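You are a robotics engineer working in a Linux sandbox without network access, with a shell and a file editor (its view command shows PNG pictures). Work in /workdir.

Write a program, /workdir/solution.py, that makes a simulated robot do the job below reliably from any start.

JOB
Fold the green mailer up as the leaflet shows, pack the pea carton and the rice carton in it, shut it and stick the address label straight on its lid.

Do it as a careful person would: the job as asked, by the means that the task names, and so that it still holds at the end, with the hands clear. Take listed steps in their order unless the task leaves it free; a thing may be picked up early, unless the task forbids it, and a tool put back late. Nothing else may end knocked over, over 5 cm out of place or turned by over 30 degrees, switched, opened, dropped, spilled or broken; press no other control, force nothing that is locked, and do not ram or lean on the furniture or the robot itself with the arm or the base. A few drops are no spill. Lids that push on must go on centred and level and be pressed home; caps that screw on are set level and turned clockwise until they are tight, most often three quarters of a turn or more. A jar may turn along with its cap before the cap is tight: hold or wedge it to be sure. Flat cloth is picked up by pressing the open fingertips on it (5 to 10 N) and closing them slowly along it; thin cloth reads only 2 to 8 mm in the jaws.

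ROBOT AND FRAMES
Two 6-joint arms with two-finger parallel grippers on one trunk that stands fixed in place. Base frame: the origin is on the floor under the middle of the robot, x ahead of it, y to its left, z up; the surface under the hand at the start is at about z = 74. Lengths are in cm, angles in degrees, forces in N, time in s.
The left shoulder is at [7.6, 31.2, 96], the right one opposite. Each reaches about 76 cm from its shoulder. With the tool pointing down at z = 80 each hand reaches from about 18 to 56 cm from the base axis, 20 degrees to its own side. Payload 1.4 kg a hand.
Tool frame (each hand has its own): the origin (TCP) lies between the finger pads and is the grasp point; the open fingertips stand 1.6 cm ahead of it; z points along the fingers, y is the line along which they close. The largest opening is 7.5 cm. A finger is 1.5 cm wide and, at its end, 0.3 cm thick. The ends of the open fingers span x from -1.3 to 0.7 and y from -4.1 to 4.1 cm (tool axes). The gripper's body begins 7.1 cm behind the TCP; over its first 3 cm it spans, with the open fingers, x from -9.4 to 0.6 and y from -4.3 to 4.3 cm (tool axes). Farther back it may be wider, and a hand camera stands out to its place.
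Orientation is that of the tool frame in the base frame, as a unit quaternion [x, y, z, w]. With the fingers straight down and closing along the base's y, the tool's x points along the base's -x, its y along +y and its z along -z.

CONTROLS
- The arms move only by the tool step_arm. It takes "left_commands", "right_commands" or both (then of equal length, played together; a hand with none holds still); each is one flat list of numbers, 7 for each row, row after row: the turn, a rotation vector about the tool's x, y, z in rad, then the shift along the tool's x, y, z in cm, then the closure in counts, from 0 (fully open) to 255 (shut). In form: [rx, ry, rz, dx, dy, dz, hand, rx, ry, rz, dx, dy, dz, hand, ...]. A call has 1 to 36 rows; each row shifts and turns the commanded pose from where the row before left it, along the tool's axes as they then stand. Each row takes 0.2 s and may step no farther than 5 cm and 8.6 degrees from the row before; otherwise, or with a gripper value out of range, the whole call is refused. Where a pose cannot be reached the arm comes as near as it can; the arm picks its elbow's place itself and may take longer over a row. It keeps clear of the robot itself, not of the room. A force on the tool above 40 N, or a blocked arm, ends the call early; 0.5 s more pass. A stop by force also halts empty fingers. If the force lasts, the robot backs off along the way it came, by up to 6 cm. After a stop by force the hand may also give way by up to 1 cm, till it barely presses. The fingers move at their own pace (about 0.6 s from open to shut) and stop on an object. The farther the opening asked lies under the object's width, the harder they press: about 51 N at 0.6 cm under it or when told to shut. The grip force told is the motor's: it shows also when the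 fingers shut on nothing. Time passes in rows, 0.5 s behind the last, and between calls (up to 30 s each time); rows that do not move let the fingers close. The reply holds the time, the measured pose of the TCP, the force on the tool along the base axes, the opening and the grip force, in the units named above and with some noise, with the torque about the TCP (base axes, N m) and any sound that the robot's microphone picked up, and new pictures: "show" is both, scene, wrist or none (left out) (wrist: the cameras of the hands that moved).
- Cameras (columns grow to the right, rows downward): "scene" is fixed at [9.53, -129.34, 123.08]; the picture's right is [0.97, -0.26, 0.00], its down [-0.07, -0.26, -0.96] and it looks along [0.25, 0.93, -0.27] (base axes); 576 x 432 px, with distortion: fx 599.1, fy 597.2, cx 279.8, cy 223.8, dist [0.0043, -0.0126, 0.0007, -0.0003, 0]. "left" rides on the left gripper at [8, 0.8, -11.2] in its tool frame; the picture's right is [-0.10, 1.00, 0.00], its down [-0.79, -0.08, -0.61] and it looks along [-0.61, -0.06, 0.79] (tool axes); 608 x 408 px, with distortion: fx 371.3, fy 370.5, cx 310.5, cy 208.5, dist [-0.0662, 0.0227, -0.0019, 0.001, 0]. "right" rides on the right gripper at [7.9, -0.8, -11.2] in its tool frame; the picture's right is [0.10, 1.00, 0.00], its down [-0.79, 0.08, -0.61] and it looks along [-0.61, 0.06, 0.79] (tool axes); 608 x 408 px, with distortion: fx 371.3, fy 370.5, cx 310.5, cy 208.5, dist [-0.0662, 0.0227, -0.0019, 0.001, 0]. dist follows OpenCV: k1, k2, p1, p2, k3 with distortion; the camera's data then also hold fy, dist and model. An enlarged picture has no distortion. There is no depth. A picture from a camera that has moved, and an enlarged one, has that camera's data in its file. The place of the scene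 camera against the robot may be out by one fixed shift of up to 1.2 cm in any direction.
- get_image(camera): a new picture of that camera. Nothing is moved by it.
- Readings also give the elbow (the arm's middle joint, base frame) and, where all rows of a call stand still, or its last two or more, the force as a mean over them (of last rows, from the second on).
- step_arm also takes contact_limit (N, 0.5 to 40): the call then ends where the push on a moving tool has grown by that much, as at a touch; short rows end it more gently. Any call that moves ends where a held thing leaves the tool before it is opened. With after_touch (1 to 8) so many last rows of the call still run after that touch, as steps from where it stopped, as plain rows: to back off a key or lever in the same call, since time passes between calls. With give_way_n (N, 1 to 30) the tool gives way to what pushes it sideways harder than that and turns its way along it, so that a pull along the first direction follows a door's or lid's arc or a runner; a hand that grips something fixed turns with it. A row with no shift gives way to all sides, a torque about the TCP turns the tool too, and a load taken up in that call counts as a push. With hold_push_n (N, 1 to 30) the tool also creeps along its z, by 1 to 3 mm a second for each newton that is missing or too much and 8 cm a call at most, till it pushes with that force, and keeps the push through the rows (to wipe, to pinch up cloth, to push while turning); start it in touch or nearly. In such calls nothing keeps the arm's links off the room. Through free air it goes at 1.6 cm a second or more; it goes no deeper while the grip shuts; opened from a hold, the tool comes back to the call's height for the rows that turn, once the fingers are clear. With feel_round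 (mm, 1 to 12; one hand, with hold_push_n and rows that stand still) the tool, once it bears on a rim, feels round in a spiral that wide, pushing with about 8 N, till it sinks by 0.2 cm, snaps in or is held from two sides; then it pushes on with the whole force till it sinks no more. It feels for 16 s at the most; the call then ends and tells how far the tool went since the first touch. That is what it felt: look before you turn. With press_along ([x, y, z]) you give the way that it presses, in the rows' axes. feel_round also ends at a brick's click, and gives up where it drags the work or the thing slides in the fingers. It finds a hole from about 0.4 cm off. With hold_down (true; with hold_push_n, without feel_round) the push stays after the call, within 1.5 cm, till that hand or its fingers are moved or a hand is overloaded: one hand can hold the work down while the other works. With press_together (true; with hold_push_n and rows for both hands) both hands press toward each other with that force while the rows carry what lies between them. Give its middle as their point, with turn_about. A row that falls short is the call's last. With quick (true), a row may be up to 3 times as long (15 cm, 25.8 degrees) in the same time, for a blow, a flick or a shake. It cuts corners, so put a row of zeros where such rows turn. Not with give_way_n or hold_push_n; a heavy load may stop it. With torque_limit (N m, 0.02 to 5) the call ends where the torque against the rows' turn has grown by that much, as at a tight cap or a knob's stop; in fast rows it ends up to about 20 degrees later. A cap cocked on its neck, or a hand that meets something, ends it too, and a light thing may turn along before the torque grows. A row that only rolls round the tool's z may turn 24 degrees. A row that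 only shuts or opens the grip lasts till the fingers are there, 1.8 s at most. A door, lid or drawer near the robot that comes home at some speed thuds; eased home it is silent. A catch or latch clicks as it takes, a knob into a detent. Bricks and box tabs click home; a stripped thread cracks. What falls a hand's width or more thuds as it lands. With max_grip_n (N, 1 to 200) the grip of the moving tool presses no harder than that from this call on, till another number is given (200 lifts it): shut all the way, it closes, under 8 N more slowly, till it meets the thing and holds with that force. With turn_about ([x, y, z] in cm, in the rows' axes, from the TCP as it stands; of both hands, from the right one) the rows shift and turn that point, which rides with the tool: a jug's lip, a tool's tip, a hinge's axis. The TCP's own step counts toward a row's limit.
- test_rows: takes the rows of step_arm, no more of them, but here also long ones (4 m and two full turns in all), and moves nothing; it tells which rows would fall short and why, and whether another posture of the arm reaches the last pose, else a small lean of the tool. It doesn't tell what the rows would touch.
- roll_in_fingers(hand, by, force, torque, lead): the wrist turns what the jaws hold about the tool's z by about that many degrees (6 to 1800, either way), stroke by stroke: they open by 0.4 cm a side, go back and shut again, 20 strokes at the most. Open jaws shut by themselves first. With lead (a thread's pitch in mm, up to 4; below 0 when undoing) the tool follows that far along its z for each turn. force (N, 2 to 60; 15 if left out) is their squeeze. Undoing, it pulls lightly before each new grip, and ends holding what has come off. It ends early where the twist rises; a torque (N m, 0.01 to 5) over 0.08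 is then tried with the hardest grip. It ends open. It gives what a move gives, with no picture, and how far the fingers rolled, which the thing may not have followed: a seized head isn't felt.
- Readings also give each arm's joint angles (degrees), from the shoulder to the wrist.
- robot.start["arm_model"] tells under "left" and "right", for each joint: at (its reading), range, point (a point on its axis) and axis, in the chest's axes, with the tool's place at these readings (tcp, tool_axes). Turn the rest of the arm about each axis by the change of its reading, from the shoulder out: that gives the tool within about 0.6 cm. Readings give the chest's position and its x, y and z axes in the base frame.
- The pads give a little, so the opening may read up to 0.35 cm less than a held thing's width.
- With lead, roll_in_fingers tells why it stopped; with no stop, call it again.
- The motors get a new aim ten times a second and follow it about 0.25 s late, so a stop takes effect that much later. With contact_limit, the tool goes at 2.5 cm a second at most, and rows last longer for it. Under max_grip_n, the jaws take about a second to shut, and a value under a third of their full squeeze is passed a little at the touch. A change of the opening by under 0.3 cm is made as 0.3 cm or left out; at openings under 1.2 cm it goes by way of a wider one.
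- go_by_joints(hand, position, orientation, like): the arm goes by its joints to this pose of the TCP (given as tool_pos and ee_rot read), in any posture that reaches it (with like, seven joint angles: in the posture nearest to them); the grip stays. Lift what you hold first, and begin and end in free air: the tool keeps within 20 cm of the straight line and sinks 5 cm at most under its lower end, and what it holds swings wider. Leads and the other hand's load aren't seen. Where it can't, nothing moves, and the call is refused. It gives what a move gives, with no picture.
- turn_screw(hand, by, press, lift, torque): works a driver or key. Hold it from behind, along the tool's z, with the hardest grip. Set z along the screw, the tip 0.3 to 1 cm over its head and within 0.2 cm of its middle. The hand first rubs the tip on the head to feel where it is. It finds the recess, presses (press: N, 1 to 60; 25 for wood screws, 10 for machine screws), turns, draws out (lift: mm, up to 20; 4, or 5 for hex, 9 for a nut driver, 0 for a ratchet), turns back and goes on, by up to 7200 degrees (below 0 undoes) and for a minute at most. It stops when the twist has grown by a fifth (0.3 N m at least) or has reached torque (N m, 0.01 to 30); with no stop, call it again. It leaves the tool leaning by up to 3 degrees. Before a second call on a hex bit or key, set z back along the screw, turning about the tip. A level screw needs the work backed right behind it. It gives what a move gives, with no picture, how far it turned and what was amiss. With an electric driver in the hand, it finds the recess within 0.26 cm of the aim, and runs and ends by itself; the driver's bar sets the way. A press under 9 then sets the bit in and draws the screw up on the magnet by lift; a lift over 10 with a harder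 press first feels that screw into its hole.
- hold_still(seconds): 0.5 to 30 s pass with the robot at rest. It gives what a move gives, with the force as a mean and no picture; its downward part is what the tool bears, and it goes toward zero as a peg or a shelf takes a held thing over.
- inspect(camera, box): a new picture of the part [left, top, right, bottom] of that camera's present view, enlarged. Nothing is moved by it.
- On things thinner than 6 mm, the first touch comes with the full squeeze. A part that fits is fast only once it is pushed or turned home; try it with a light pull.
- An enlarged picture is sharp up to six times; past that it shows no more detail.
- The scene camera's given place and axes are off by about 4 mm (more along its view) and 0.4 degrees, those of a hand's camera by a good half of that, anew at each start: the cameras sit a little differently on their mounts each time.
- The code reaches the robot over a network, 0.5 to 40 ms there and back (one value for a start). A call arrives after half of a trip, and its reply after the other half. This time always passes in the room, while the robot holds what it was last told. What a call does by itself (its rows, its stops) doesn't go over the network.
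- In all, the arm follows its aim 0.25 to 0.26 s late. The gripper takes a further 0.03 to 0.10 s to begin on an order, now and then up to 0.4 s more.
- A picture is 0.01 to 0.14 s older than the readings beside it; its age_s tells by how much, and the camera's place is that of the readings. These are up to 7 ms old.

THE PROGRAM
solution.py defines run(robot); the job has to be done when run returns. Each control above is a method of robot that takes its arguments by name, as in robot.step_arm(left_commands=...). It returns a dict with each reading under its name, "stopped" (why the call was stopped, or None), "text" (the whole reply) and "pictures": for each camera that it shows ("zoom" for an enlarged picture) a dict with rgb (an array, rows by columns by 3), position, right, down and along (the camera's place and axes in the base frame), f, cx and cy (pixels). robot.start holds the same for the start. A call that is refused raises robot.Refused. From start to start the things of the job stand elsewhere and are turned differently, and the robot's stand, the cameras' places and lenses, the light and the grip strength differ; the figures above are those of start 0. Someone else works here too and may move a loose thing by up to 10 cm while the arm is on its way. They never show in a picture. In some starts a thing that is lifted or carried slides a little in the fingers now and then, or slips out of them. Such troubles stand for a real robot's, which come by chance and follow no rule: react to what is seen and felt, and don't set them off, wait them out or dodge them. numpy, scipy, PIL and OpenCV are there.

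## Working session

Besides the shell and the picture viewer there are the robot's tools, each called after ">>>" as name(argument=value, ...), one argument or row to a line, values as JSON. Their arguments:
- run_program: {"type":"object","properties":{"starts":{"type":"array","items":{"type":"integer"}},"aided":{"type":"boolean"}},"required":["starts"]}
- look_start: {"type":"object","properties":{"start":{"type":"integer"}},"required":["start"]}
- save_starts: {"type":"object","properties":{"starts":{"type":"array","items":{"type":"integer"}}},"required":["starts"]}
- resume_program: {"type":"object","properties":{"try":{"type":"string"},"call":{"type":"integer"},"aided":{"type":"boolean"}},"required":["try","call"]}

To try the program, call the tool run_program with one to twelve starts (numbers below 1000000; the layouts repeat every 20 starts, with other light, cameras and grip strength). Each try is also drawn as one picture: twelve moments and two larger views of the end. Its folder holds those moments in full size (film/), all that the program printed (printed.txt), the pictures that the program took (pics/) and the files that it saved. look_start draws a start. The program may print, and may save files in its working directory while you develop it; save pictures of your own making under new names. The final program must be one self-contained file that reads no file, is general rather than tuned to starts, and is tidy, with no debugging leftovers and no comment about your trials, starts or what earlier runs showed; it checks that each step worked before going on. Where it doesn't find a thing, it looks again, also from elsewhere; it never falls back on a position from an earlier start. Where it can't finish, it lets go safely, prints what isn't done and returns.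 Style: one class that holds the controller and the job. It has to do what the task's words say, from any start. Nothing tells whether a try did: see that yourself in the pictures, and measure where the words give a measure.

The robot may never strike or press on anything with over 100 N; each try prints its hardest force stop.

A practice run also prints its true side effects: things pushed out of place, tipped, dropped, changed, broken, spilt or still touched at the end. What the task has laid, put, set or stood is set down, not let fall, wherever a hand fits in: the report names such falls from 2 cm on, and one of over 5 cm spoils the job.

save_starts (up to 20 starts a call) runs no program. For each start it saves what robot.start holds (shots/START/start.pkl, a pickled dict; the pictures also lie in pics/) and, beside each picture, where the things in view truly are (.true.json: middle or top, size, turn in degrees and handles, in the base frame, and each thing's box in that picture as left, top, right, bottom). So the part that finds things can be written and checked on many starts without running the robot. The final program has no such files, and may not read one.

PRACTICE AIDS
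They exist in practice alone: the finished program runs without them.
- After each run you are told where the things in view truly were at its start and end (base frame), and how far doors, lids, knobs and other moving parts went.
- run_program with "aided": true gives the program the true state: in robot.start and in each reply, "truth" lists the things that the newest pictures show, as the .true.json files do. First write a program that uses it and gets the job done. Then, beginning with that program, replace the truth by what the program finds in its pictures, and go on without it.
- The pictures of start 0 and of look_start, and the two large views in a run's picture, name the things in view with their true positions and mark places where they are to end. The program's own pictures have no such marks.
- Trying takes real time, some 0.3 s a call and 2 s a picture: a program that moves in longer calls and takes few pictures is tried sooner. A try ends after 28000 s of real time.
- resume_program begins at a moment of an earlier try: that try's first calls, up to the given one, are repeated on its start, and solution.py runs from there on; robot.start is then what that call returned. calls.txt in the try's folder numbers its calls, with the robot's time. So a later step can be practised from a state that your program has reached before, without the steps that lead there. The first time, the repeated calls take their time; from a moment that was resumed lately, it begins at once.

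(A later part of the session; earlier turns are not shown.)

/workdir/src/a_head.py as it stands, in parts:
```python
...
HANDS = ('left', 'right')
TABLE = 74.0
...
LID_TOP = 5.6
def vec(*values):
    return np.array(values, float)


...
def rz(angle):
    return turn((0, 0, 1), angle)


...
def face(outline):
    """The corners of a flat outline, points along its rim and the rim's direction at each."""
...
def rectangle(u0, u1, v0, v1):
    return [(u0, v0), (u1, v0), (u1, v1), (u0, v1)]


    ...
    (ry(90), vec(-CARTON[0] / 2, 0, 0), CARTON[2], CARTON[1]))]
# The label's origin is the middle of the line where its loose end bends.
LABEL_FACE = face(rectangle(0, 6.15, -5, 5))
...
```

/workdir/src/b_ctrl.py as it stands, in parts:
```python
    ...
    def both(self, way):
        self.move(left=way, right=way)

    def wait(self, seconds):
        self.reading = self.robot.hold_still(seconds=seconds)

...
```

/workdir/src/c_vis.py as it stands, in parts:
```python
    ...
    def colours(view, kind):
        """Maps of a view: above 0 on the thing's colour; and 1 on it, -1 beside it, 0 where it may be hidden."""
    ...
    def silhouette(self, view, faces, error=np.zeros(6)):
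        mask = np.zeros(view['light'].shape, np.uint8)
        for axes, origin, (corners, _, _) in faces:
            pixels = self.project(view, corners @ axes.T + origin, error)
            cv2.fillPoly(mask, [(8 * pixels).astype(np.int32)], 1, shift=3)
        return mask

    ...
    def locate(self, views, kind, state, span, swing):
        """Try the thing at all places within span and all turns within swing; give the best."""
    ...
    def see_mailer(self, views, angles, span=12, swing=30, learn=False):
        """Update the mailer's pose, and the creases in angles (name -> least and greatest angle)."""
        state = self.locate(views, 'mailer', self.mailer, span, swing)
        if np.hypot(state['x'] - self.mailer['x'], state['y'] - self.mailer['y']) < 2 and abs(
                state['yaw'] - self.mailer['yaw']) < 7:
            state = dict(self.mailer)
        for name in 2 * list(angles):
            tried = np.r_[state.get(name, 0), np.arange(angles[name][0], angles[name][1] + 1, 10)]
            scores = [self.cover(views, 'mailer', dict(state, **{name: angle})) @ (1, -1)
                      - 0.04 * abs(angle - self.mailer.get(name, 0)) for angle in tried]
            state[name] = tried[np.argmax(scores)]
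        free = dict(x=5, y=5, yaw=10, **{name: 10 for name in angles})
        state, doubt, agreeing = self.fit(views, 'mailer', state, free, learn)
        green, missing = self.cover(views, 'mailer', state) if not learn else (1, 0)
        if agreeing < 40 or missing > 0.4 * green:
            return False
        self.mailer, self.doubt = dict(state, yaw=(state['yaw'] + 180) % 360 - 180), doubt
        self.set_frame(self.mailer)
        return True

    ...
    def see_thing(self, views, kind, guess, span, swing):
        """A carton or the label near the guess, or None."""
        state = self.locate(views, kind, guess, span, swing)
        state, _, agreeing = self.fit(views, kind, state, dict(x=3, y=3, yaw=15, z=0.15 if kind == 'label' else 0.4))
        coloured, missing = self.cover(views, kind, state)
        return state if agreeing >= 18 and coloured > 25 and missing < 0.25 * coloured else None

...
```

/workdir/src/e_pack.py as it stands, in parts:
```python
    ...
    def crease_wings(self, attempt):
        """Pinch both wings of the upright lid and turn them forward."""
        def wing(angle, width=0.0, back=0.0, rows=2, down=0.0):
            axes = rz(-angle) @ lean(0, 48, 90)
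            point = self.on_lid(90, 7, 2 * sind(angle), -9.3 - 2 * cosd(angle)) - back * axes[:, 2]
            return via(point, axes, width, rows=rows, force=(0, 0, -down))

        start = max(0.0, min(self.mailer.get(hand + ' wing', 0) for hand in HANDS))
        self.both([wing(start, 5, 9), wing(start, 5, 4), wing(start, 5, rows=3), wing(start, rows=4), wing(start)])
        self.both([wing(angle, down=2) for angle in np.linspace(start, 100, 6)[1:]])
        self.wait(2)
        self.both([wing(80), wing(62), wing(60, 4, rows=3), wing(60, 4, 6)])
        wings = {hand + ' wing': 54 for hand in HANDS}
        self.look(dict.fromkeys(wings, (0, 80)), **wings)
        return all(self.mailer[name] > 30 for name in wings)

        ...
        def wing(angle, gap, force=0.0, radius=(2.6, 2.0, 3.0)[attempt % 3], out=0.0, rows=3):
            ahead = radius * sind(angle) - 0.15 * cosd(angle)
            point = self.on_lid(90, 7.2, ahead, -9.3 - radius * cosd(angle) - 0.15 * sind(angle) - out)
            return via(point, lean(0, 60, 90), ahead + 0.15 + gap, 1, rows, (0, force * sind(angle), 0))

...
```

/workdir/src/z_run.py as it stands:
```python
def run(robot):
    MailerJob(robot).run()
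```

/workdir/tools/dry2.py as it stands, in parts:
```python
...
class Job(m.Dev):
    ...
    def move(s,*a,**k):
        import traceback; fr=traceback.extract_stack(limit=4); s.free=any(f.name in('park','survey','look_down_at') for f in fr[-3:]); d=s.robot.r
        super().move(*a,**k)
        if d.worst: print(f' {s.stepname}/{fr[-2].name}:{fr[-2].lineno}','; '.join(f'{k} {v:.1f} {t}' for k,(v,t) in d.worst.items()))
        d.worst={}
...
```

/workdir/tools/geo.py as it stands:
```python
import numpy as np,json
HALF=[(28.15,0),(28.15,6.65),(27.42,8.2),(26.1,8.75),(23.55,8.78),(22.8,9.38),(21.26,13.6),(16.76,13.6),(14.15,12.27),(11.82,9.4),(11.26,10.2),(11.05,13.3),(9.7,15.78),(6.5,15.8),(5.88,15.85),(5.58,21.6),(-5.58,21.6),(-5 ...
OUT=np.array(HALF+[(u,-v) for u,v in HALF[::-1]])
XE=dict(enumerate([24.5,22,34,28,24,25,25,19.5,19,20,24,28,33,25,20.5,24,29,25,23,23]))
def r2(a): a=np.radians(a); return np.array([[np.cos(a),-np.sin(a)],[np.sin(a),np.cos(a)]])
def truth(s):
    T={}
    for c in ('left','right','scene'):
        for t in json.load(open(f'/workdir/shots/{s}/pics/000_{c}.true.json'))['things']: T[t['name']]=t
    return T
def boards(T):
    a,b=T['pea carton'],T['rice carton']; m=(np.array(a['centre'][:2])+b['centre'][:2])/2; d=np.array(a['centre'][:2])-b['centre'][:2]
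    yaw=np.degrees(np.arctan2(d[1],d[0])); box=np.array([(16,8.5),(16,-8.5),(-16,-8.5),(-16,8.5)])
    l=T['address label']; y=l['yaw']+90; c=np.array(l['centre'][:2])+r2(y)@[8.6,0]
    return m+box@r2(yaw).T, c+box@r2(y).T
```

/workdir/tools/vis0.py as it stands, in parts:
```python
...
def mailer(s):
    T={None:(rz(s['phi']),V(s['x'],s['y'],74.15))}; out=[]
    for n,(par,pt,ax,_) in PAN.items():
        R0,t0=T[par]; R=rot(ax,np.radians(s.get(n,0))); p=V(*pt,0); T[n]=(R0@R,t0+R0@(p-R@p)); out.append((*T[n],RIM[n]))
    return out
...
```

```bash
cd /workdir/src; python3 - <<'E'
def rep(f,a,b):
    s=open(f).read(); assert s.count(a)==1,(f,a,s.count(a)); open(f,'w').write(s.replace(a,b))
rep('c_vis.py',"""        state = self.locate(views, 'mailer', self.mailer, span, swing)
""","""        if self.mailer.get('left inner', 0) > 60:
            contents = [(rz(self.mailer['yaw']), vec(self.mailer['x'], self.mailer['y'], TABLE + z), CONTENTS_FACE)
                        for z in (0.3, 3.1, LID_TOP)]
            for view in views:
                evidence = self.colours(view, 'mailer')[1]
                evidence[(self.silhouette(view, contents) > 0) & (evidence < 0)] = 0
        state = self.locate(views, 'mailer', self.mailer, span, swing)
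""")
rep('c_vis.py',"z=0.15 if kind == 'label' else 0.4","z=0.1 if kind == 'label' else 0.2")
rep('a_head.py',"# The label's origin","CONTENTS_FACE = face(rectangle(-5.2, 5.4, -7.8, 7.8))\n# The label's origin")
rep('e_pack.py',"""        self.both([wing(angle, down=2) for angle in np.linspace(start, 100, 6)[1:]])
        self.wait(2)
        self.both([wing(80), wing(62), wing(60, 4, rows=3), wing(60, 4, 6)])
""","""        self.both([wing(angle, down=2) for angle in np.linspace(start, 70, 5)[1:]])
        for first, second in (HANDS, HANDS[::-1]):
            self.move(**{first: [wing(85, down=2), wing(102, down=2), wing(102, down=2, rows=10), wing(85), wing(68)],
                         second: [wing(68, down=2)]})
        self.both([wing(60), wing(60, 4, rows=3), wing(60, 4, 6)])
""")
E
cd /workdir; python3 tools/dry2.py 0 2>&1 | tail -60; grep -v '^\[[0-9]*\]   ' /tmp/dry0/log.txt | cut -c1-170 | tail -28; (for k in 2 6 11 14; do echo == $k; python3 tools/dry2.py $k 2>&1 | tail -40; done)
```

```text
 survey/look_down_at:700 right turn -12.0 deg
 place_blank/both:369 right turn -9.9 deg
 raise_front/lift_front_edge:856 touch 1.4 m5-m4; arms 2.9 m5-fore r0
 raise_front/raise_front:892 left speed -19.5 j4 r7
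 fold_side r/square_walls:1082 touch 1.2 body-body
 stick_label/look_down_at:700 right turn -13.6 deg
 stick_label/peel_label:1329 right turn -12.0 deg
t 604 at 38.9 -3.1
[196] STEP 9 pack r 0 t 407.6 real 11
[199] THING rice {'z': 2.6, 'x': 48.9, 'y': 32.2, 'yaw': -84.7} None
[201] THING rice {'z': 2.6, 'x': 49.0, 'y': 32.3, 'yaw': -85.1} None
[208] THING rice {'x': 39.0, 'y': 0.7, 'z': 9.8, 'yaw': -0.9, 'pitch': -0.1, 'roll': 0.7} None
[215] LOOK True at 39.0 -3.1 -1.1  || true 
[216] DONE pack r 
[216] STEP 10 crease_wings 0 t 433.90000000000003 real 12
[225] LOOK True at 39.0 -3.1 -1.0 lG=52~2 rG=52~4 || true 
[225] DONE crease_wings 
[225] STEP 11 fold_wing r 0 t 454.9 real 13
[236] LOOK True at 39.0 -3.1 -1.1 rG=94~7 || true 
[236] DONE fold_wing r 
[236] STEP 12 fold_wing l 0 t 475.6000000000001 real 14
[247] LOOK True at 39.0 -3.1 -1.1 lG=87~4 || true 
[247] DONE fold_wing l 
[247] STEP 13 crease_flap 0 t 496.3000000000002 real 14
[260] LOOK True at 39.0 -3.1 -1.0 tf=57~1 lid=-0~0 || true 
[260] DONE crease_flap 
[260] STEP 14 shut_lid 0 t 519.2000000000003 real 15
[270] LOOK True at 38.9 -3.1 -1.1 lid=92~8 tf=90~10 || true 
[270] DONE shut_lid 
[270] STEP 15 stick_label 0 t 541.1000000000001 real 15
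[273] THING label {'z': 8.4, 'x': 35.4, 'y': -45.0, 'yaw': 22.9} None
[275] THING label {'z': 8.5, 'x': 35.3, 'y': -45.0, 'yaw': 22.9} None
[283] THING label {'x': 38.3, 'y': -5.1, 'z': 12.7, 'yaw': -1.0, 'pitch': 6.9, 'roll': -0.0, 'bend': -0.2} None
[300] LOOK True at 38.9 -3.1 -1.1 lid=94~8 || true 
[302] THING label {'x': 37.4, 'y': -4.9, 'z': 5.5, 'yaw': -0.9} None
[302] DONE stick_label 
== 2
 survey/look_down_at:700 right turn -12.0 deg
 place_blank/both:369 right turn -10.0 deg; left turn -10.1 deg
 place_blank/drag:799 left turn -9.1 deg
 raise_front/raise_front:892 left speed -18.1 j3 r0
 fold_ears r/hold_base:998 right turn -10.8 deg
 fold_ears r/fold_ears:1020 right turn -12.9 deg; right speed -21.5 j3 r8
 fold_ears l/fold_ears:1020 left speed -17.4 j3 r7
 fold_ears l/fold_ears:1023 left turn -6.2 deg
 fold_side r/square_walls:1082 touch 1.2 body-body; right turn -7.5 deg
 pack p/look_down_at:700 left turn -5.2 deg
 pack p/pack:1198 left turn -3.7 deg; left speed -20.6 j3 r18
 pack p/pack:1207 left turn -4.0 deg
 pack p/pack:1210 left turn -3.8 deg
 pack p/pack:1212 left turn -4.7 deg
 pack r/look_down_at:700 left turn -9.0 deg
 pack r/pick_carton:1154 left turn -7.0 deg
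 pack r/pack:1198 left speed -20.9 j3 r0
 crease_wings/both:369 right turn -5.8 deg
 fold_wing r/hold_carton:1245 right turn -7.7 deg
 fold_wing r/fold_wing:1258 right turn -7.4 deg
 fold_wing r/fold_wing:1263 right turn -3.5 deg
 crease_flap/hold_carton:1245 right turn -8.9 deg
 crease_flap/crease_flap:1280 right turn -8.0 deg
 stick_label/look_down_at:700 right turn -15.3 deg
 stick_label/peel_label:1329 right turn -14.9 deg
 stick_label/stick_label:1394 left turn -6.1 deg; left speed -18.3 j3 r1
 stick_label/stick_label:1394 left speed -31.5 j3 r1
t 604 at 42.8 -12.2
== 6
 survey/look_down_at:700 right turn -12.0 deg
 survey/look_down_at:700 right turn -10.7 deg
 place_blank/both:369 right turn -4.3 deg
 raise_front/lift_front_edge:856 touch 1.5 m5-m4
 raise_front/raise_front:892 left speed -20.9 j4 r7
 fold_side r/square_walls:1082 touch 1.2 body-body
 pack r/look_down_at:700 left turn -3.2 deg
 stick_label/look_down_at:700 right turn -16.9 deg
 stick_label/peel_label:1329 right turn -13.5 deg
 stick_label/stick_label:1384 right turn -4.2 deg
 stick_label/stick_label:1389 right turn -6.2 deg
t 598 at 39.6 0.9
== 11
 survey/look_down_at:700 right turn -12.0 deg
 place_blank/both:369 right turn -10.3 deg
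 raise_front/lift_front_edge:849 arms 2.9 m5-fore r9
 raise_front/lift_front_edge:856 arms 1.7 m5-fore r11
 raise_front/lift_front_edge:856 left turn -8.1 deg; arms 1.7 m5-fore r0
 raise_front/lift_front_edge:859 left turn -4.0 deg; arms 1.5 m5-fore r2; left speed -22.8 j3 r2
 fold_back/fold_back:965 left turn -3.4 deg
 fold_back/fold_back:969 left turn -5.5 deg
 fold_ears r/hold_base:998 right turn -4.2 deg
 fold_ears r/fold_ears:1020 right turn -5.3 deg; right speed -30.0 j3 r7
 fold_ears l/fold_ears:1020 left speed -26.6 j3 r7
 fold_side r/square_walls:1082 touch 1.2 body-body
 pack p/pack:1198 left speed -28.1 j3 r17
 pack p/pack:1212 left turn -3.4 deg
 pack r/look_down_at:700 left turn -4.8 deg
 fold_wing r/hold_carton:1245 right turn -3.6 deg
 fold_wing r/fold_wing:1258 right turn -3.4 deg
 crease_flap/hold_carton:1245 right turn -4.0 deg
 crease_flap/crease_flap:1280 right turn -3.0 deg
 stick_label/look_down_at:700 right turn -11.8 deg
 stick_label/peel_label:1329 right turn -10.0 deg
 stick_label/stick_label:1394 left turn -4.5 deg; left speed -22.2 j3 r1
 stick_label/stick_label:1394 left speed -23.1 j3 r1
t 604 at 42.5 -11.3
== 14
 survey/look_down_at:700 right turn -11.9 deg
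 survey/look_down_at:700 right turn -16.3 deg
 survey/look_down_at:700 right turn -15.0 deg
 survey/look_down_at:700 right turn -17.8 deg
 survey/look_down_at:700 right turn -16.7 deg
 survey/look_down_at:700 right turn -15.5 deg
 survey/retreat:407 right turn -9.8 deg; left turn -10.8 deg
 survey/both:369 left turn -9.0 deg; right turn -8.2 deg
Not finished: the things of the job are not found (the label is not to be seen); the steps after that are not done.
t 39 at 36.1 15.2
```

```bash
cd /workdir; ls; wc -l src/*; cat tools/mk2.sh; cat src/a_head.py src/b_ctrl.py
```

```text
pics
runs
shots
solution.py
src
start0
tools
  179 src/a_head.py
  241 src/b_ctrl.py
  320 src/c_vis.py
  394 src/d_fold.py
  314 src/e_pack.py
    2 src/z_run.py
 1450 total
#!/bin/bash
# mk2.sh final | mk2.sh dev "<statements on j>"
cd /workdir
if [ $1 = final ]; then cat src/[a-e]_*.py src/z_run.py > solution.py; else
(cat src/[a-e]_*.py tools/devtail.py; echo "def run(robot):"; echo "    j = Dev(robot)"; echo "    ${2:-pass}"; echo "    j.run(); j.log('END', j.reading['clock'])") > solution.py; fi
python3 -m pyflakes solution.py 2>/dev/null || python3 -c "import ast;ast.parse(open('solution.py').read())"
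"""Fold the green mailer up, pack the two cartons in it, shut it and stick the label on its lid.

Lengths are in cm, angles in degrees and forces in N. Most moves are given in the mailer's frame:
the origin lies on the table under the middle of its base, u points to the lid and v to the left.
They are written for the right hand and are mirrored for the left one.
"""
import re

import cv2
import numpy as np
from scipy.spatial.transform import Rotation

HANDS = ('left', 'right')
TABLE = 74.0
MIRROR = np.diag([1.0, -1.0, 1.0])

# The six joints: stiffness in N m/rad, then the friction and the sag that a command has to lead by.
JOINTS = [0, 1, 3, 4, 5, 6]
STIFFNESS = np.array([70, 75, 80, 11, 11, 10.0])
FRICTION = np.radians([0.21, 0.6, 0.5, 0.32, 0.38, 0.32])
SAG = np.radians([0, 0.05, -0.22, 0, 0, 0])

# The calibration: for each arm six joint zeros and its camera's mount, the scene camera's pose
# and the height of the robot over the table. These are their spreads before anything is seen.
SLOT = {'left': 0, 'right': 12, 'scene': 24}
SPREAD = np.array(2 * [0.6, 1.3, 1.8, 2.2, 2, 2, 0.2, 0.2, 0.2, 0.25, 0.25, 0.25]
                  + [1, 1, 1, 0.4, 0.4, 0.4, 0.2])

CARD_COLOUR = np.array([79.0, 117.0, 89.0])
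CARTON = (9.5, 5.4, 2.8)
BOARD = (32.0, 17.0)
FEEDER_TOP = 8.4
LID_TOP = 5.6


def vec(*values):
    return np.array(values, float)


def sind(angle):
    return np.sin(np.radians(angle))


def cosd(angle):
    return np.cos(np.radians(angle))


def turn(axis, angle):
    """Matrix of a turn about a unit axis."""
    x, y, z = axis
    cross = np.array([[0, -z, y], [z, 0, -x], [-y, x, 0]], float)
    return np.eye(3) + sind(angle) * cross + (1 - cosd(angle)) * cross @ cross


def rx(angle):
    return turn((1, 0, 0), angle)


def ry(angle):
    return turn((0, 1, 0), angle)


def rz(angle):
    return turn((0, 0, 1), angle)


def spin(degrees):
    """Matrix of a rotation vector in degrees."""
    size = np.linalg.norm(degrees)
    return turn(degrees / size, size) if size > 1e-9 else np.eye(3)


def rotvec(matrix):
    """Rotation vector of a matrix, in radians."""
    sine = vec(matrix[2, 1] - matrix[1, 2], matrix[0, 2] - matrix[2, 0], matrix[1, 0] - matrix[0, 1]) / 2
    size = np.linalg.norm(sine)
    if size < 1e-4:
        return Rotation.from_matrix(matrix).as_rotvec()
    return sine * np.arctan2(size, (np.trace(matrix) - 1) / 2) / size


def lean(forward=0.0, inward=0.0, yaw=0.0):
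    """A hand that points down, turned by yaw (0: it closes along v), then tilted in and forward."""
    return ry(-forward) @ rx(inward) @ rz(yaw) @ np.diag([-1.0, 1.0, -1.0])


def via(point, axes, width=0.0, finger=0, rows=1, force=(0, 0, 0), tip=1.6):
    """A waypoint for the middle of the fingertips, or for the pad of the finger at tool y = +-1."""
    return dict(point=vec(*point), axes=axes, width=width, rows=rows, force=vec(*force),
                offset=vec(0, finger * width / 2, tip))


def face(outline):
    """The corners of a flat outline, points along its rim and the rim's direction at each."""
    corners = np.array([(u, v, 0) for u, v in outline], float)
    if np.cross(corners, np.roll(corners, -1, 0)).sum() < 0:
        corners = corners[::-1]
    points, along = [], []
    for a, b in zip(corners, np.roll(corners, -1, 0)):
        length = np.linalg.norm(b - a)
        count = max(1, round(length / 0.7))
        points += [a + (b - a) * (i + 0.5) / count for i in range(count)]
        along += [(b - a) / length] * count
    return corners, np.array(points), np.array(along)


def rectangle(u0, u1, v0, v1):
    return [(u0, v0), (u1, v0), (u1, v1), (u0, v1)]


def blank():
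    """The mailer's panels, lying flat: name -> (parent, point on the crease, its axis, face)."""
    def both_halves(half):
        return face(half + [(u, -v) for u, v in half[::-1]])

    panels = {
        'base': (None, vec(6.15, 0, 0), (0, 1, 0), face(rectangle(-6.15, 6.15, -10.3, 10.3))),
        'front': ('base', vec(-6.15, 0, 0), (0, 1, 0),
                  both_halves([(-10.45, 0.4), (-10.8, 0.9), (-11.48, 1.15), (-11.48, 10), (-6.15, 10)])),
        'back': ('base', vec(6.15, 0, 0), (0, -1, 0), face(rectangle(6.15, 11.5, -10, 10))),
        'lid': ('back', vec(11.5, 0, 0), (0, -1, 0), face(rectangle(11.5, 23.5, -9.3, 9.3))),
        'flap': ('lid', vec(23.5, 0, 0), (0, -1, 0),
                 both_halves([(28.15, 6.65), (27.42, 8.2), (26.1, 8.75), (23.5, 8.78)]))}
    ear = [(6.45, 10), (11.26, 10), (11.05, 13.3), (9.7, 15.78), (6.5, 15.79)]
    wing = [(11.82, 9.3), (22.8, 9.3), (21.26, 13.6), (16.76, 13.6), (14.15, 12.27), (12.36, 10.73)]
    for side, sign in (('left ', 1), ('right ', -1)):
        for name, parent, crease, outline in (
                ('back ear', 'back', 10, ear),
                ('front ear', 'front', 10, [(-u, v) for u, v in ear]),
                ('wall', 'base', 10.3, rectangle(-6.2, 6.2, 10.3, 15.7)),
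                ('top', side + 'wall', 15.7, rectangle(-5.87, 5.87, 15.7, 16.3)),
                ('inner', side + 'top', 16.3, [(-5.86, 16.3), (5.86, 16.3), (5.58, 21.5), (-5.58, 21.5)]),
                ('wing', 'lid', 9.3, wing)):
            panels[side + name] = (parent, vec(0, sign * crease, 0), (sign, 0, 0),
                                   face([(u, sign * v) for u, v in outline]))
    return panels


PANELS = blank()
CARTON_FACES = [(axes, offset, face(rectangle(-a / 2, a / 2, -b / 2, b / 2))) for axes, offset, a, b in (
    (np.eye(3), vec(0, 0, CARTON[2] / 2), CARTON[0], CARTON[1]),
    (rx(90), vec(0, CARTON[1] / 2, 0), CARTON[0], CARTON[2]),
    (rx(90), vec(0, -CARTON[1] / 2, 0), CARTON[0], CARTON[2]),
    (ry(90), vec(CARTON[0] / 2, 0, 0), CARTON[2], CARTON[1]),
    (ry(90), vec(-CARTON[0] / 2, 0, 0), CARTON[2], CARTON[1]))]
CONTENTS_FACE = face(rectangle(-5.2, 5.4, -7.8, 7.8))
# The label's origin is the middle of the line where its loose end bends.
LABEL_FACE = face(rectangle(0, 6.15, -5, 5))
LABEL_END = face(rectangle(-3.05, 0, -5, 5))

# Where a hand waits: with its camera over the mailer, or out of the other hand's way.
PARK = via((-3, -19, 19), lean(8, 5, 80), 7.5)
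ASIDE = via((-4, -25, 17), lean(10, 16, 75), 7.5)


class MailerJob:
    """The controller of both arms, the vision and the steps of the job."""

    def __init__(self, robot):
        self.robot = robot
        self.reading = robot.start
        self.chain = {hand: self.read_chain(hand) for hand in HANDS}
        self.calibration = np.zeros(len(SPREAD))
        self.covariance = np.diag(SPREAD ** 2)
        self.gain = {camera: np.ones(3) for camera in SLOT}
        self.scene = robot.start['pictures']['scene']
        self.mailer = dict(x=42.0, y=0.0, z=0.15, yaw=0.0)
        self.doubt = {}
        self.found = {}
        self.edge = None
        self.carrying = None
        self.heard = ''
        self.work, self.other = 'right', 'left'
        self.set_frame(self.mailer)
        self.aim, self.sent, self.joints, self.lead, self.friction, self.last = {}, {}, {}, {}, {}, {}
        self.unsure = set()
        for hand in HANDS:
            self.restart(hand)

    # ------------------------------------------------------------------ kinematics

    def read_chain(self, hand):
        model, chest = self.robot.start['arm_model'][hand], vec(*self.robot.start['chest position'])
        axes = np.array(model['axis'], float)[JOINTS]
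        return dict(at=np.radians(model['at'])[JOINTS], range=np.radians(model['range'])[JOINTS],
                    points=np.array(model['point'])[JOINTS] + chest, tcp=chest + model['tcp'],
                    axes=axes / np.linalg.norm(axes, axis=1)[:, None],
                    tool=Rotation.from_matrix(np.array(model['tool_axes']).T).as_matrix())

    def forward(self, hand, joints):
        """The tool's place and axes, and a point and the axis of each joint."""
        chain = self.chain[hand]
        turned, shift, points, axes = np.eye(3), np.zeros(3), [], []
        for point, axis, angle in zip(chain['points'], chain['axes'], np.degrees(joints - chain['at'])):
            points.append(turned @ point + shift)
            axes.append(turned @ axis)
            step = turn(axis, angle)
            shift = shift + turned @ (point - step @ point)
            turned = turned @ step
        return turned @ chain['tcp'] + shift, turned @ chain['tool'], np.array(points), np.array(axes)

    def inverse(self, hand, place, tool, joints, lead=0.0):
        """Joints that come nearest to a pose, and how far short they fall in cm and in degrees."""
        limits = self.chain[hand]['range'] + (self.zeros(hand) - lead)[:, None]
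        low = limits[:, 0] + np.radians([3, 3, 15, 2.5, 3, 3])
        high = limits[:, 1] - np.radians([3, 3, 3, 2.5, 3, 3])
        joints = np.clip(joints, low, high)
        for _ in range(30):
            at, axes, points, joint_axes = self.forward(hand, joints)
            error = np.r_[place - self.height() - at, 6 * rotvec(tool @ axes.T)]
            jacobian = np.vstack([np.cross(joint_axes, at - points).T, 6 * joint_axes.T])
            damping = (0.2 + 12 * min(np.linalg.norm(error), 1)) * np.eye(6)
            for _ in range(2):
                step = np.linalg.solve(jacobian.T @ jacobian + damping, jacobian.T @ error)
                blocked = ((joints <= low) & (step < 0)) | ((joints >= high) & (step > 0))
                if not blocked.any():
                    break
                jacobian[:, blocked] = 0
            size = np.abs(step).max()
            joints = np.clip(joints + step * 0.3 / max(size, 0.3), low, high)
            if size < 2e-3:
                break
        return joints, np.linalg.norm(error[:3]), np.degrees(np.linalg.norm(error[3:]) / 6)

    def shortfall(self, hand, waypoint):
        """How badly the arm misses a waypoint, and the joints that it would take."""
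        goal = self.in_base(hand, waypoint)
        way = goal['place'] - self.chain[hand]['points'][0]
        joints = np.r_[np.arctan2(way[1], way[0]) * self.chain[hand]['axes'][0][2], np.radians([25, 85, 60, 90, 0])]
        for _ in range(4):
            joints, cm, degrees = self.inverse(hand, goal['place'], goal['axes'], joints)
        return cm + degrees / 3, joints

    def zeros(self, hand):
        return np.radians(self.calibration[SLOT[hand]:SLOT[hand] + 6])

    def height(self):
        return vec(0, 0, self.calibration[-1])

    def read_joints(self, hand):
        return np.radians(self.reading[hand + '_joint angles'])[JOINTS]

    def read_pose(self, hand):
        return vec(*self.reading[hand + '_tool_pos']), Rotation.from_quat(self.reading[hand + '_ee_rot']).as_matrix()

    def pose(self, hand):
        """Where the tool truly is: its reading, corrected by the calibration."""
        place, axes = self.read_pose(hand)
        read = self.forward(hand, self.read_joints(hand))
        true = self.forward(hand, self.read_joints(hand) + self.zeros(hand))
        return place + true[0] - read[0] + self.height(), true[1] @ read[1].T @ axes

    # ------------------------------------------------------------------ motion

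    def set_frame(self, thing, z=0.0):
        self.origin, self.axes = vec(thing['x'], thing['y'], TABLE + z), rz(thing['yaw'])

    def use(self, hand):
        self.work, self.other = hand, HANDS[hand == 'left']

    def in_base(self, hand, waypoint):
        if 'place' in waypoint:
            return waypoint
        side = MIRROR if hand == 'left' else np.eye(3)
        axes, offset = self.axes @ side @ waypoint['axes'] @ side, side @ waypoint['offset']
        return dict(waypoint, axes=axes, offset=offset, force=self.axes @ side @ waypoint['force'],
                    place=self.origin + self.axes @ side @ waypoint['point'] - axes @ offset)

    def local(self, hand, point):
        """A point of the base frame in the terms of this hand's waypoints."""
        return (MIRROR if hand == 'left' else np.eye(3)) @ self.axes.T @ (point - self.origin)

    def tip(self, hand=None):
        """Where the point of the hand is that its last waypoint was given for."""
        hand = hand or self.work
        place, axes = self.pose(hand)
        return self.local(hand, place + axes @ self.aim[hand]['offset'])

    def width(self, hand=None):
        return self.reading[(hand or self.work) + '_width']

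    def restart(self, hand, sent=None):
        """Plan on from where the hand stands."""
        place, axes = self.pose(hand)
        before = self.aim.get(hand, dict(width=self.width(hand), offset=vec(0, 0, 1.6)))
        self.aim[hand] = dict(before, place=place, axes=axes, force=np.zeros(3), rows=1)
        self.sent[hand] = sent or self.read_pose(hand)
        self.joints[hand] = self.last[hand] = self.read_joints(hand) + self.zeros(hand)
        self.lead[hand], self.friction[hand] = np.zeros(6), np.zeros(6)
        self.unsure.add(hand)

    def command(self, hand, goal):
        """The pose to ask for so that the soft arm comes to the goal and pushes with its force."""
        joints = self.inverse(hand, goal['place'], goal['axes'], self.joints[hand], self.lead[hand])[0]
        place, axes, points, joint_axes = self.forward(hand, joints)
        levers = np.cross(joint_axes, place + axes @ goal['offset'] - points)
        spring = levers @ goal['force'] / 100 / STIFFNESS
        spring /= max(1, np.linalg.norm(spring @ levers) / 8.5, np.linalg.norm(spring @ joint_axes) / 0.26)
        self.friction[hand] = np.clip(self.friction[hand] + (joints + spring - self.last[hand]) / 0.007, -1, 1)
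        self.joints[hand], self.last[hand] = joints, joints + spring
        self.lead[hand] = spring + self.friction[hand] * FRICTION + SAG
        return self.forward(hand, joints + self.lead[hand] - self.zeros(hand))[:2]

    def plan(self, ways):
        """Rows for each hand, the pose that each row asks for and the waypoint that it leads to."""
        rows, poses, leads_to = {hand: [] for hand in ways}, {hand: [] for hand in ways}, []
        for index in range(max(len(way) for way in ways.values())):
            count, legs = 1, {}
            for hand, way in ways.items():
                start, end = self.aim[hand], way[min(index, len(way) - 1)]
                twist = np.degrees(rotvec(start['axes'].T @ end['axes']))
                legs[hand], self.aim[hand] = (start, end, twist), end
                count = int(np.ceil(max(count, end['rows'] if index < len(way) else 1, np.linalg.norm(twist) / 7,
                                        np.linalg.norm(end['place'] - start['place']) / 3,
                                        np.linalg.norm(end['force'] - start['force']) / 5)))
            for part in np.arange(1, count + 1) / count:
                steps = {}
                for hand, (start, end, twist) in legs.items():
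                    goal = {key: start[key] + part * (end[key] - start[key])
                            for key in ('place', 'width', 'offset', 'force')}
                    place, axes = self.command(hand, dict(goal, axes=start['axes'] @ spin(part * twist)))
                    steps[hand] = (place - self.sent[hand][0], rotvec(self.sent[hand][1].T @ axes),
                                   round(255 * (1 - np.clip(goal['width'], 0, 7.5) / 7.5)))
                split = 1 + int(max(max(np.linalg.norm(shift) / 4.8, np.linalg.norm(twist) / 0.145)
                                    for shift, twist, _ in steps.values()))
                leads_to += [index] * split
                for hand, (shift, twist, closure) in steps.items():
                    for _ in range(split):
                        place, axes = self.sent[hand]
                        rows[hand].append([*twist / split, *axes.T @ shift / split, closure])
                        self.sent[hand] = place + shift / split, axes @ spin(np.degrees(twist / split))
                        poses[hand].append(self.sent[hand])
        return rows, poses, leads_to

    def move(self, work=(), other=(), grip=None, resumed=0, **named):
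        """Take the hands through their waypoints together. Raises RuntimeError where they can't."""
        named = {**named, **{hand: way for hand, way in ((self.work, work), (self.other, other)) if way}}
        ways = {hand: [self.in_base(hand, point) for point in way] for hand, way in named.items()}
        rows, poses, leads_to = self.plan(ways)
        for first in range(0, len(leads_to), 36):
            order = {hand + '_commands': np.ravel(rows[hand][first:first + 36]).tolist() for hand in ways}
            self.reading = self.robot.step_arm(show='none', **order, **({'max_grip_n': grip} if grip else {}))
            self.heard += self.reading['text']
            stopped = self.reading['stopped']
            short = re.search(r'out of reach.*?row (\d+)', self.reading['text'])
            if not stopped and not short:
                continue
            holding = {hand: self.aim[hand] for hand in HANDS if hand not in ways}
            row = short if not stopped else re.search(r'row (\d+)', stopped)
            row = min(first + (int(row.group(1)) - 1 if row else 0), len(leads_to) - 1)
            for hand in ways:
                self.restart(hand, None if stopped else poses[hand][row])
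                self.aim[hand]['width'] = 7.5 * (1 - rows[hand][row][6] / 255)
            if stopped and ('left the tool' not in stopped or self.carrying) or resumed > 3:
                for hand in holding if stopped else ():
                    self.restart(hand)
                raise RuntimeError(stopped or 'a pose is out of reach')
            for hand, aim in holding.items():
                if stopped and self.reading[hand + '_wrist_force'][2] < -0.55 * aim['force'][2] > 0:
                    self.restart(hand)
                    self.move(**{hand: [aim]})
            index = leads_to[row] + (not stopped)
            if index <= leads_to[-1]:
                self.move(grip=grip, resumed=resumed + 1,
                          **{hand: way[min(index, len(way) - 1):] for hand, way in ways.items()})
            return

    def both(self, way):
        self.move(left=way, right=way)

    def wait(self, seconds):
        self.reading = self.robot.hold_still(seconds=seconds)

    def resync(self):
        """In free air, give each hand whose commanded pose is in doubt an absolute one."""
        for hand in sorted(self.unsure):
            place, axes = self.read_pose(hand)
            place = place + vec(0, 0, 0.5)
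            try:
                self.reading = self.robot.go_by_joints(
                    hand=hand, position=place.tolist(), like=list(self.reading[hand + '_joint angles']),
                    orientation=Rotation.from_matrix(axes).as_quat().tolist())
            except self.robot.Refused:
                continue
            self.restart(hand, (place, axes))
            self.unsure.discard(hand)

    def rise(self, hand, height=14.0, back=0.0, width=None):
        """Waypoints that take the push off a hand, draw it back along its fingers and lift it."""
        place, axes = self.pose(hand)
        here = dict(self.aim[hand], place=place, axes=axes, force=np.zeros(3), rows=3)
        here['width'] = here['width'] if width is None else width
        place = place - back * axes[:, 2] + vec(0, 0, 1.5)
        high = vec(place[0], place[1], max(place[2], TABLE + height))
        return [here, dict(here, place=place, rows=2), dict(here, place=high, rows=1)]

    def park(self):
        """Take both hands up beside the mailer, from where their cameras see it."""
        self.set_frame(self.mailer)
        self.both([PARK])
        self.resync()

    def retreat(self):
        """Let go of whatever is pinched and get clear of the work."""
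        for _ in range(2):
            try:
                self.move(grip=200, **{hand: self.rise(hand, 19, 4, min(7.5, self.width(hand) + 1.5))
                                       for hand in HANDS})
                self.carrying = None
                return self.park()
            except (RuntimeError, self.robot.Refused):
                for hand in HANDS:
                    self.restart(hand)

    def press(self, hand, point, axes, force, above=9.0):
        """Come down on a point with shut fingers and keep pushing on it."""
        point = vec(*point)
        self.move(**{hand: [via(point + (0, 0, above), axes), via(point + (0, 0, 2), axes)]})
        self.move(**{hand: [via(point, axes, rows=3), via(point, axes, rows=5, force=(0, 0, -force))]})
```

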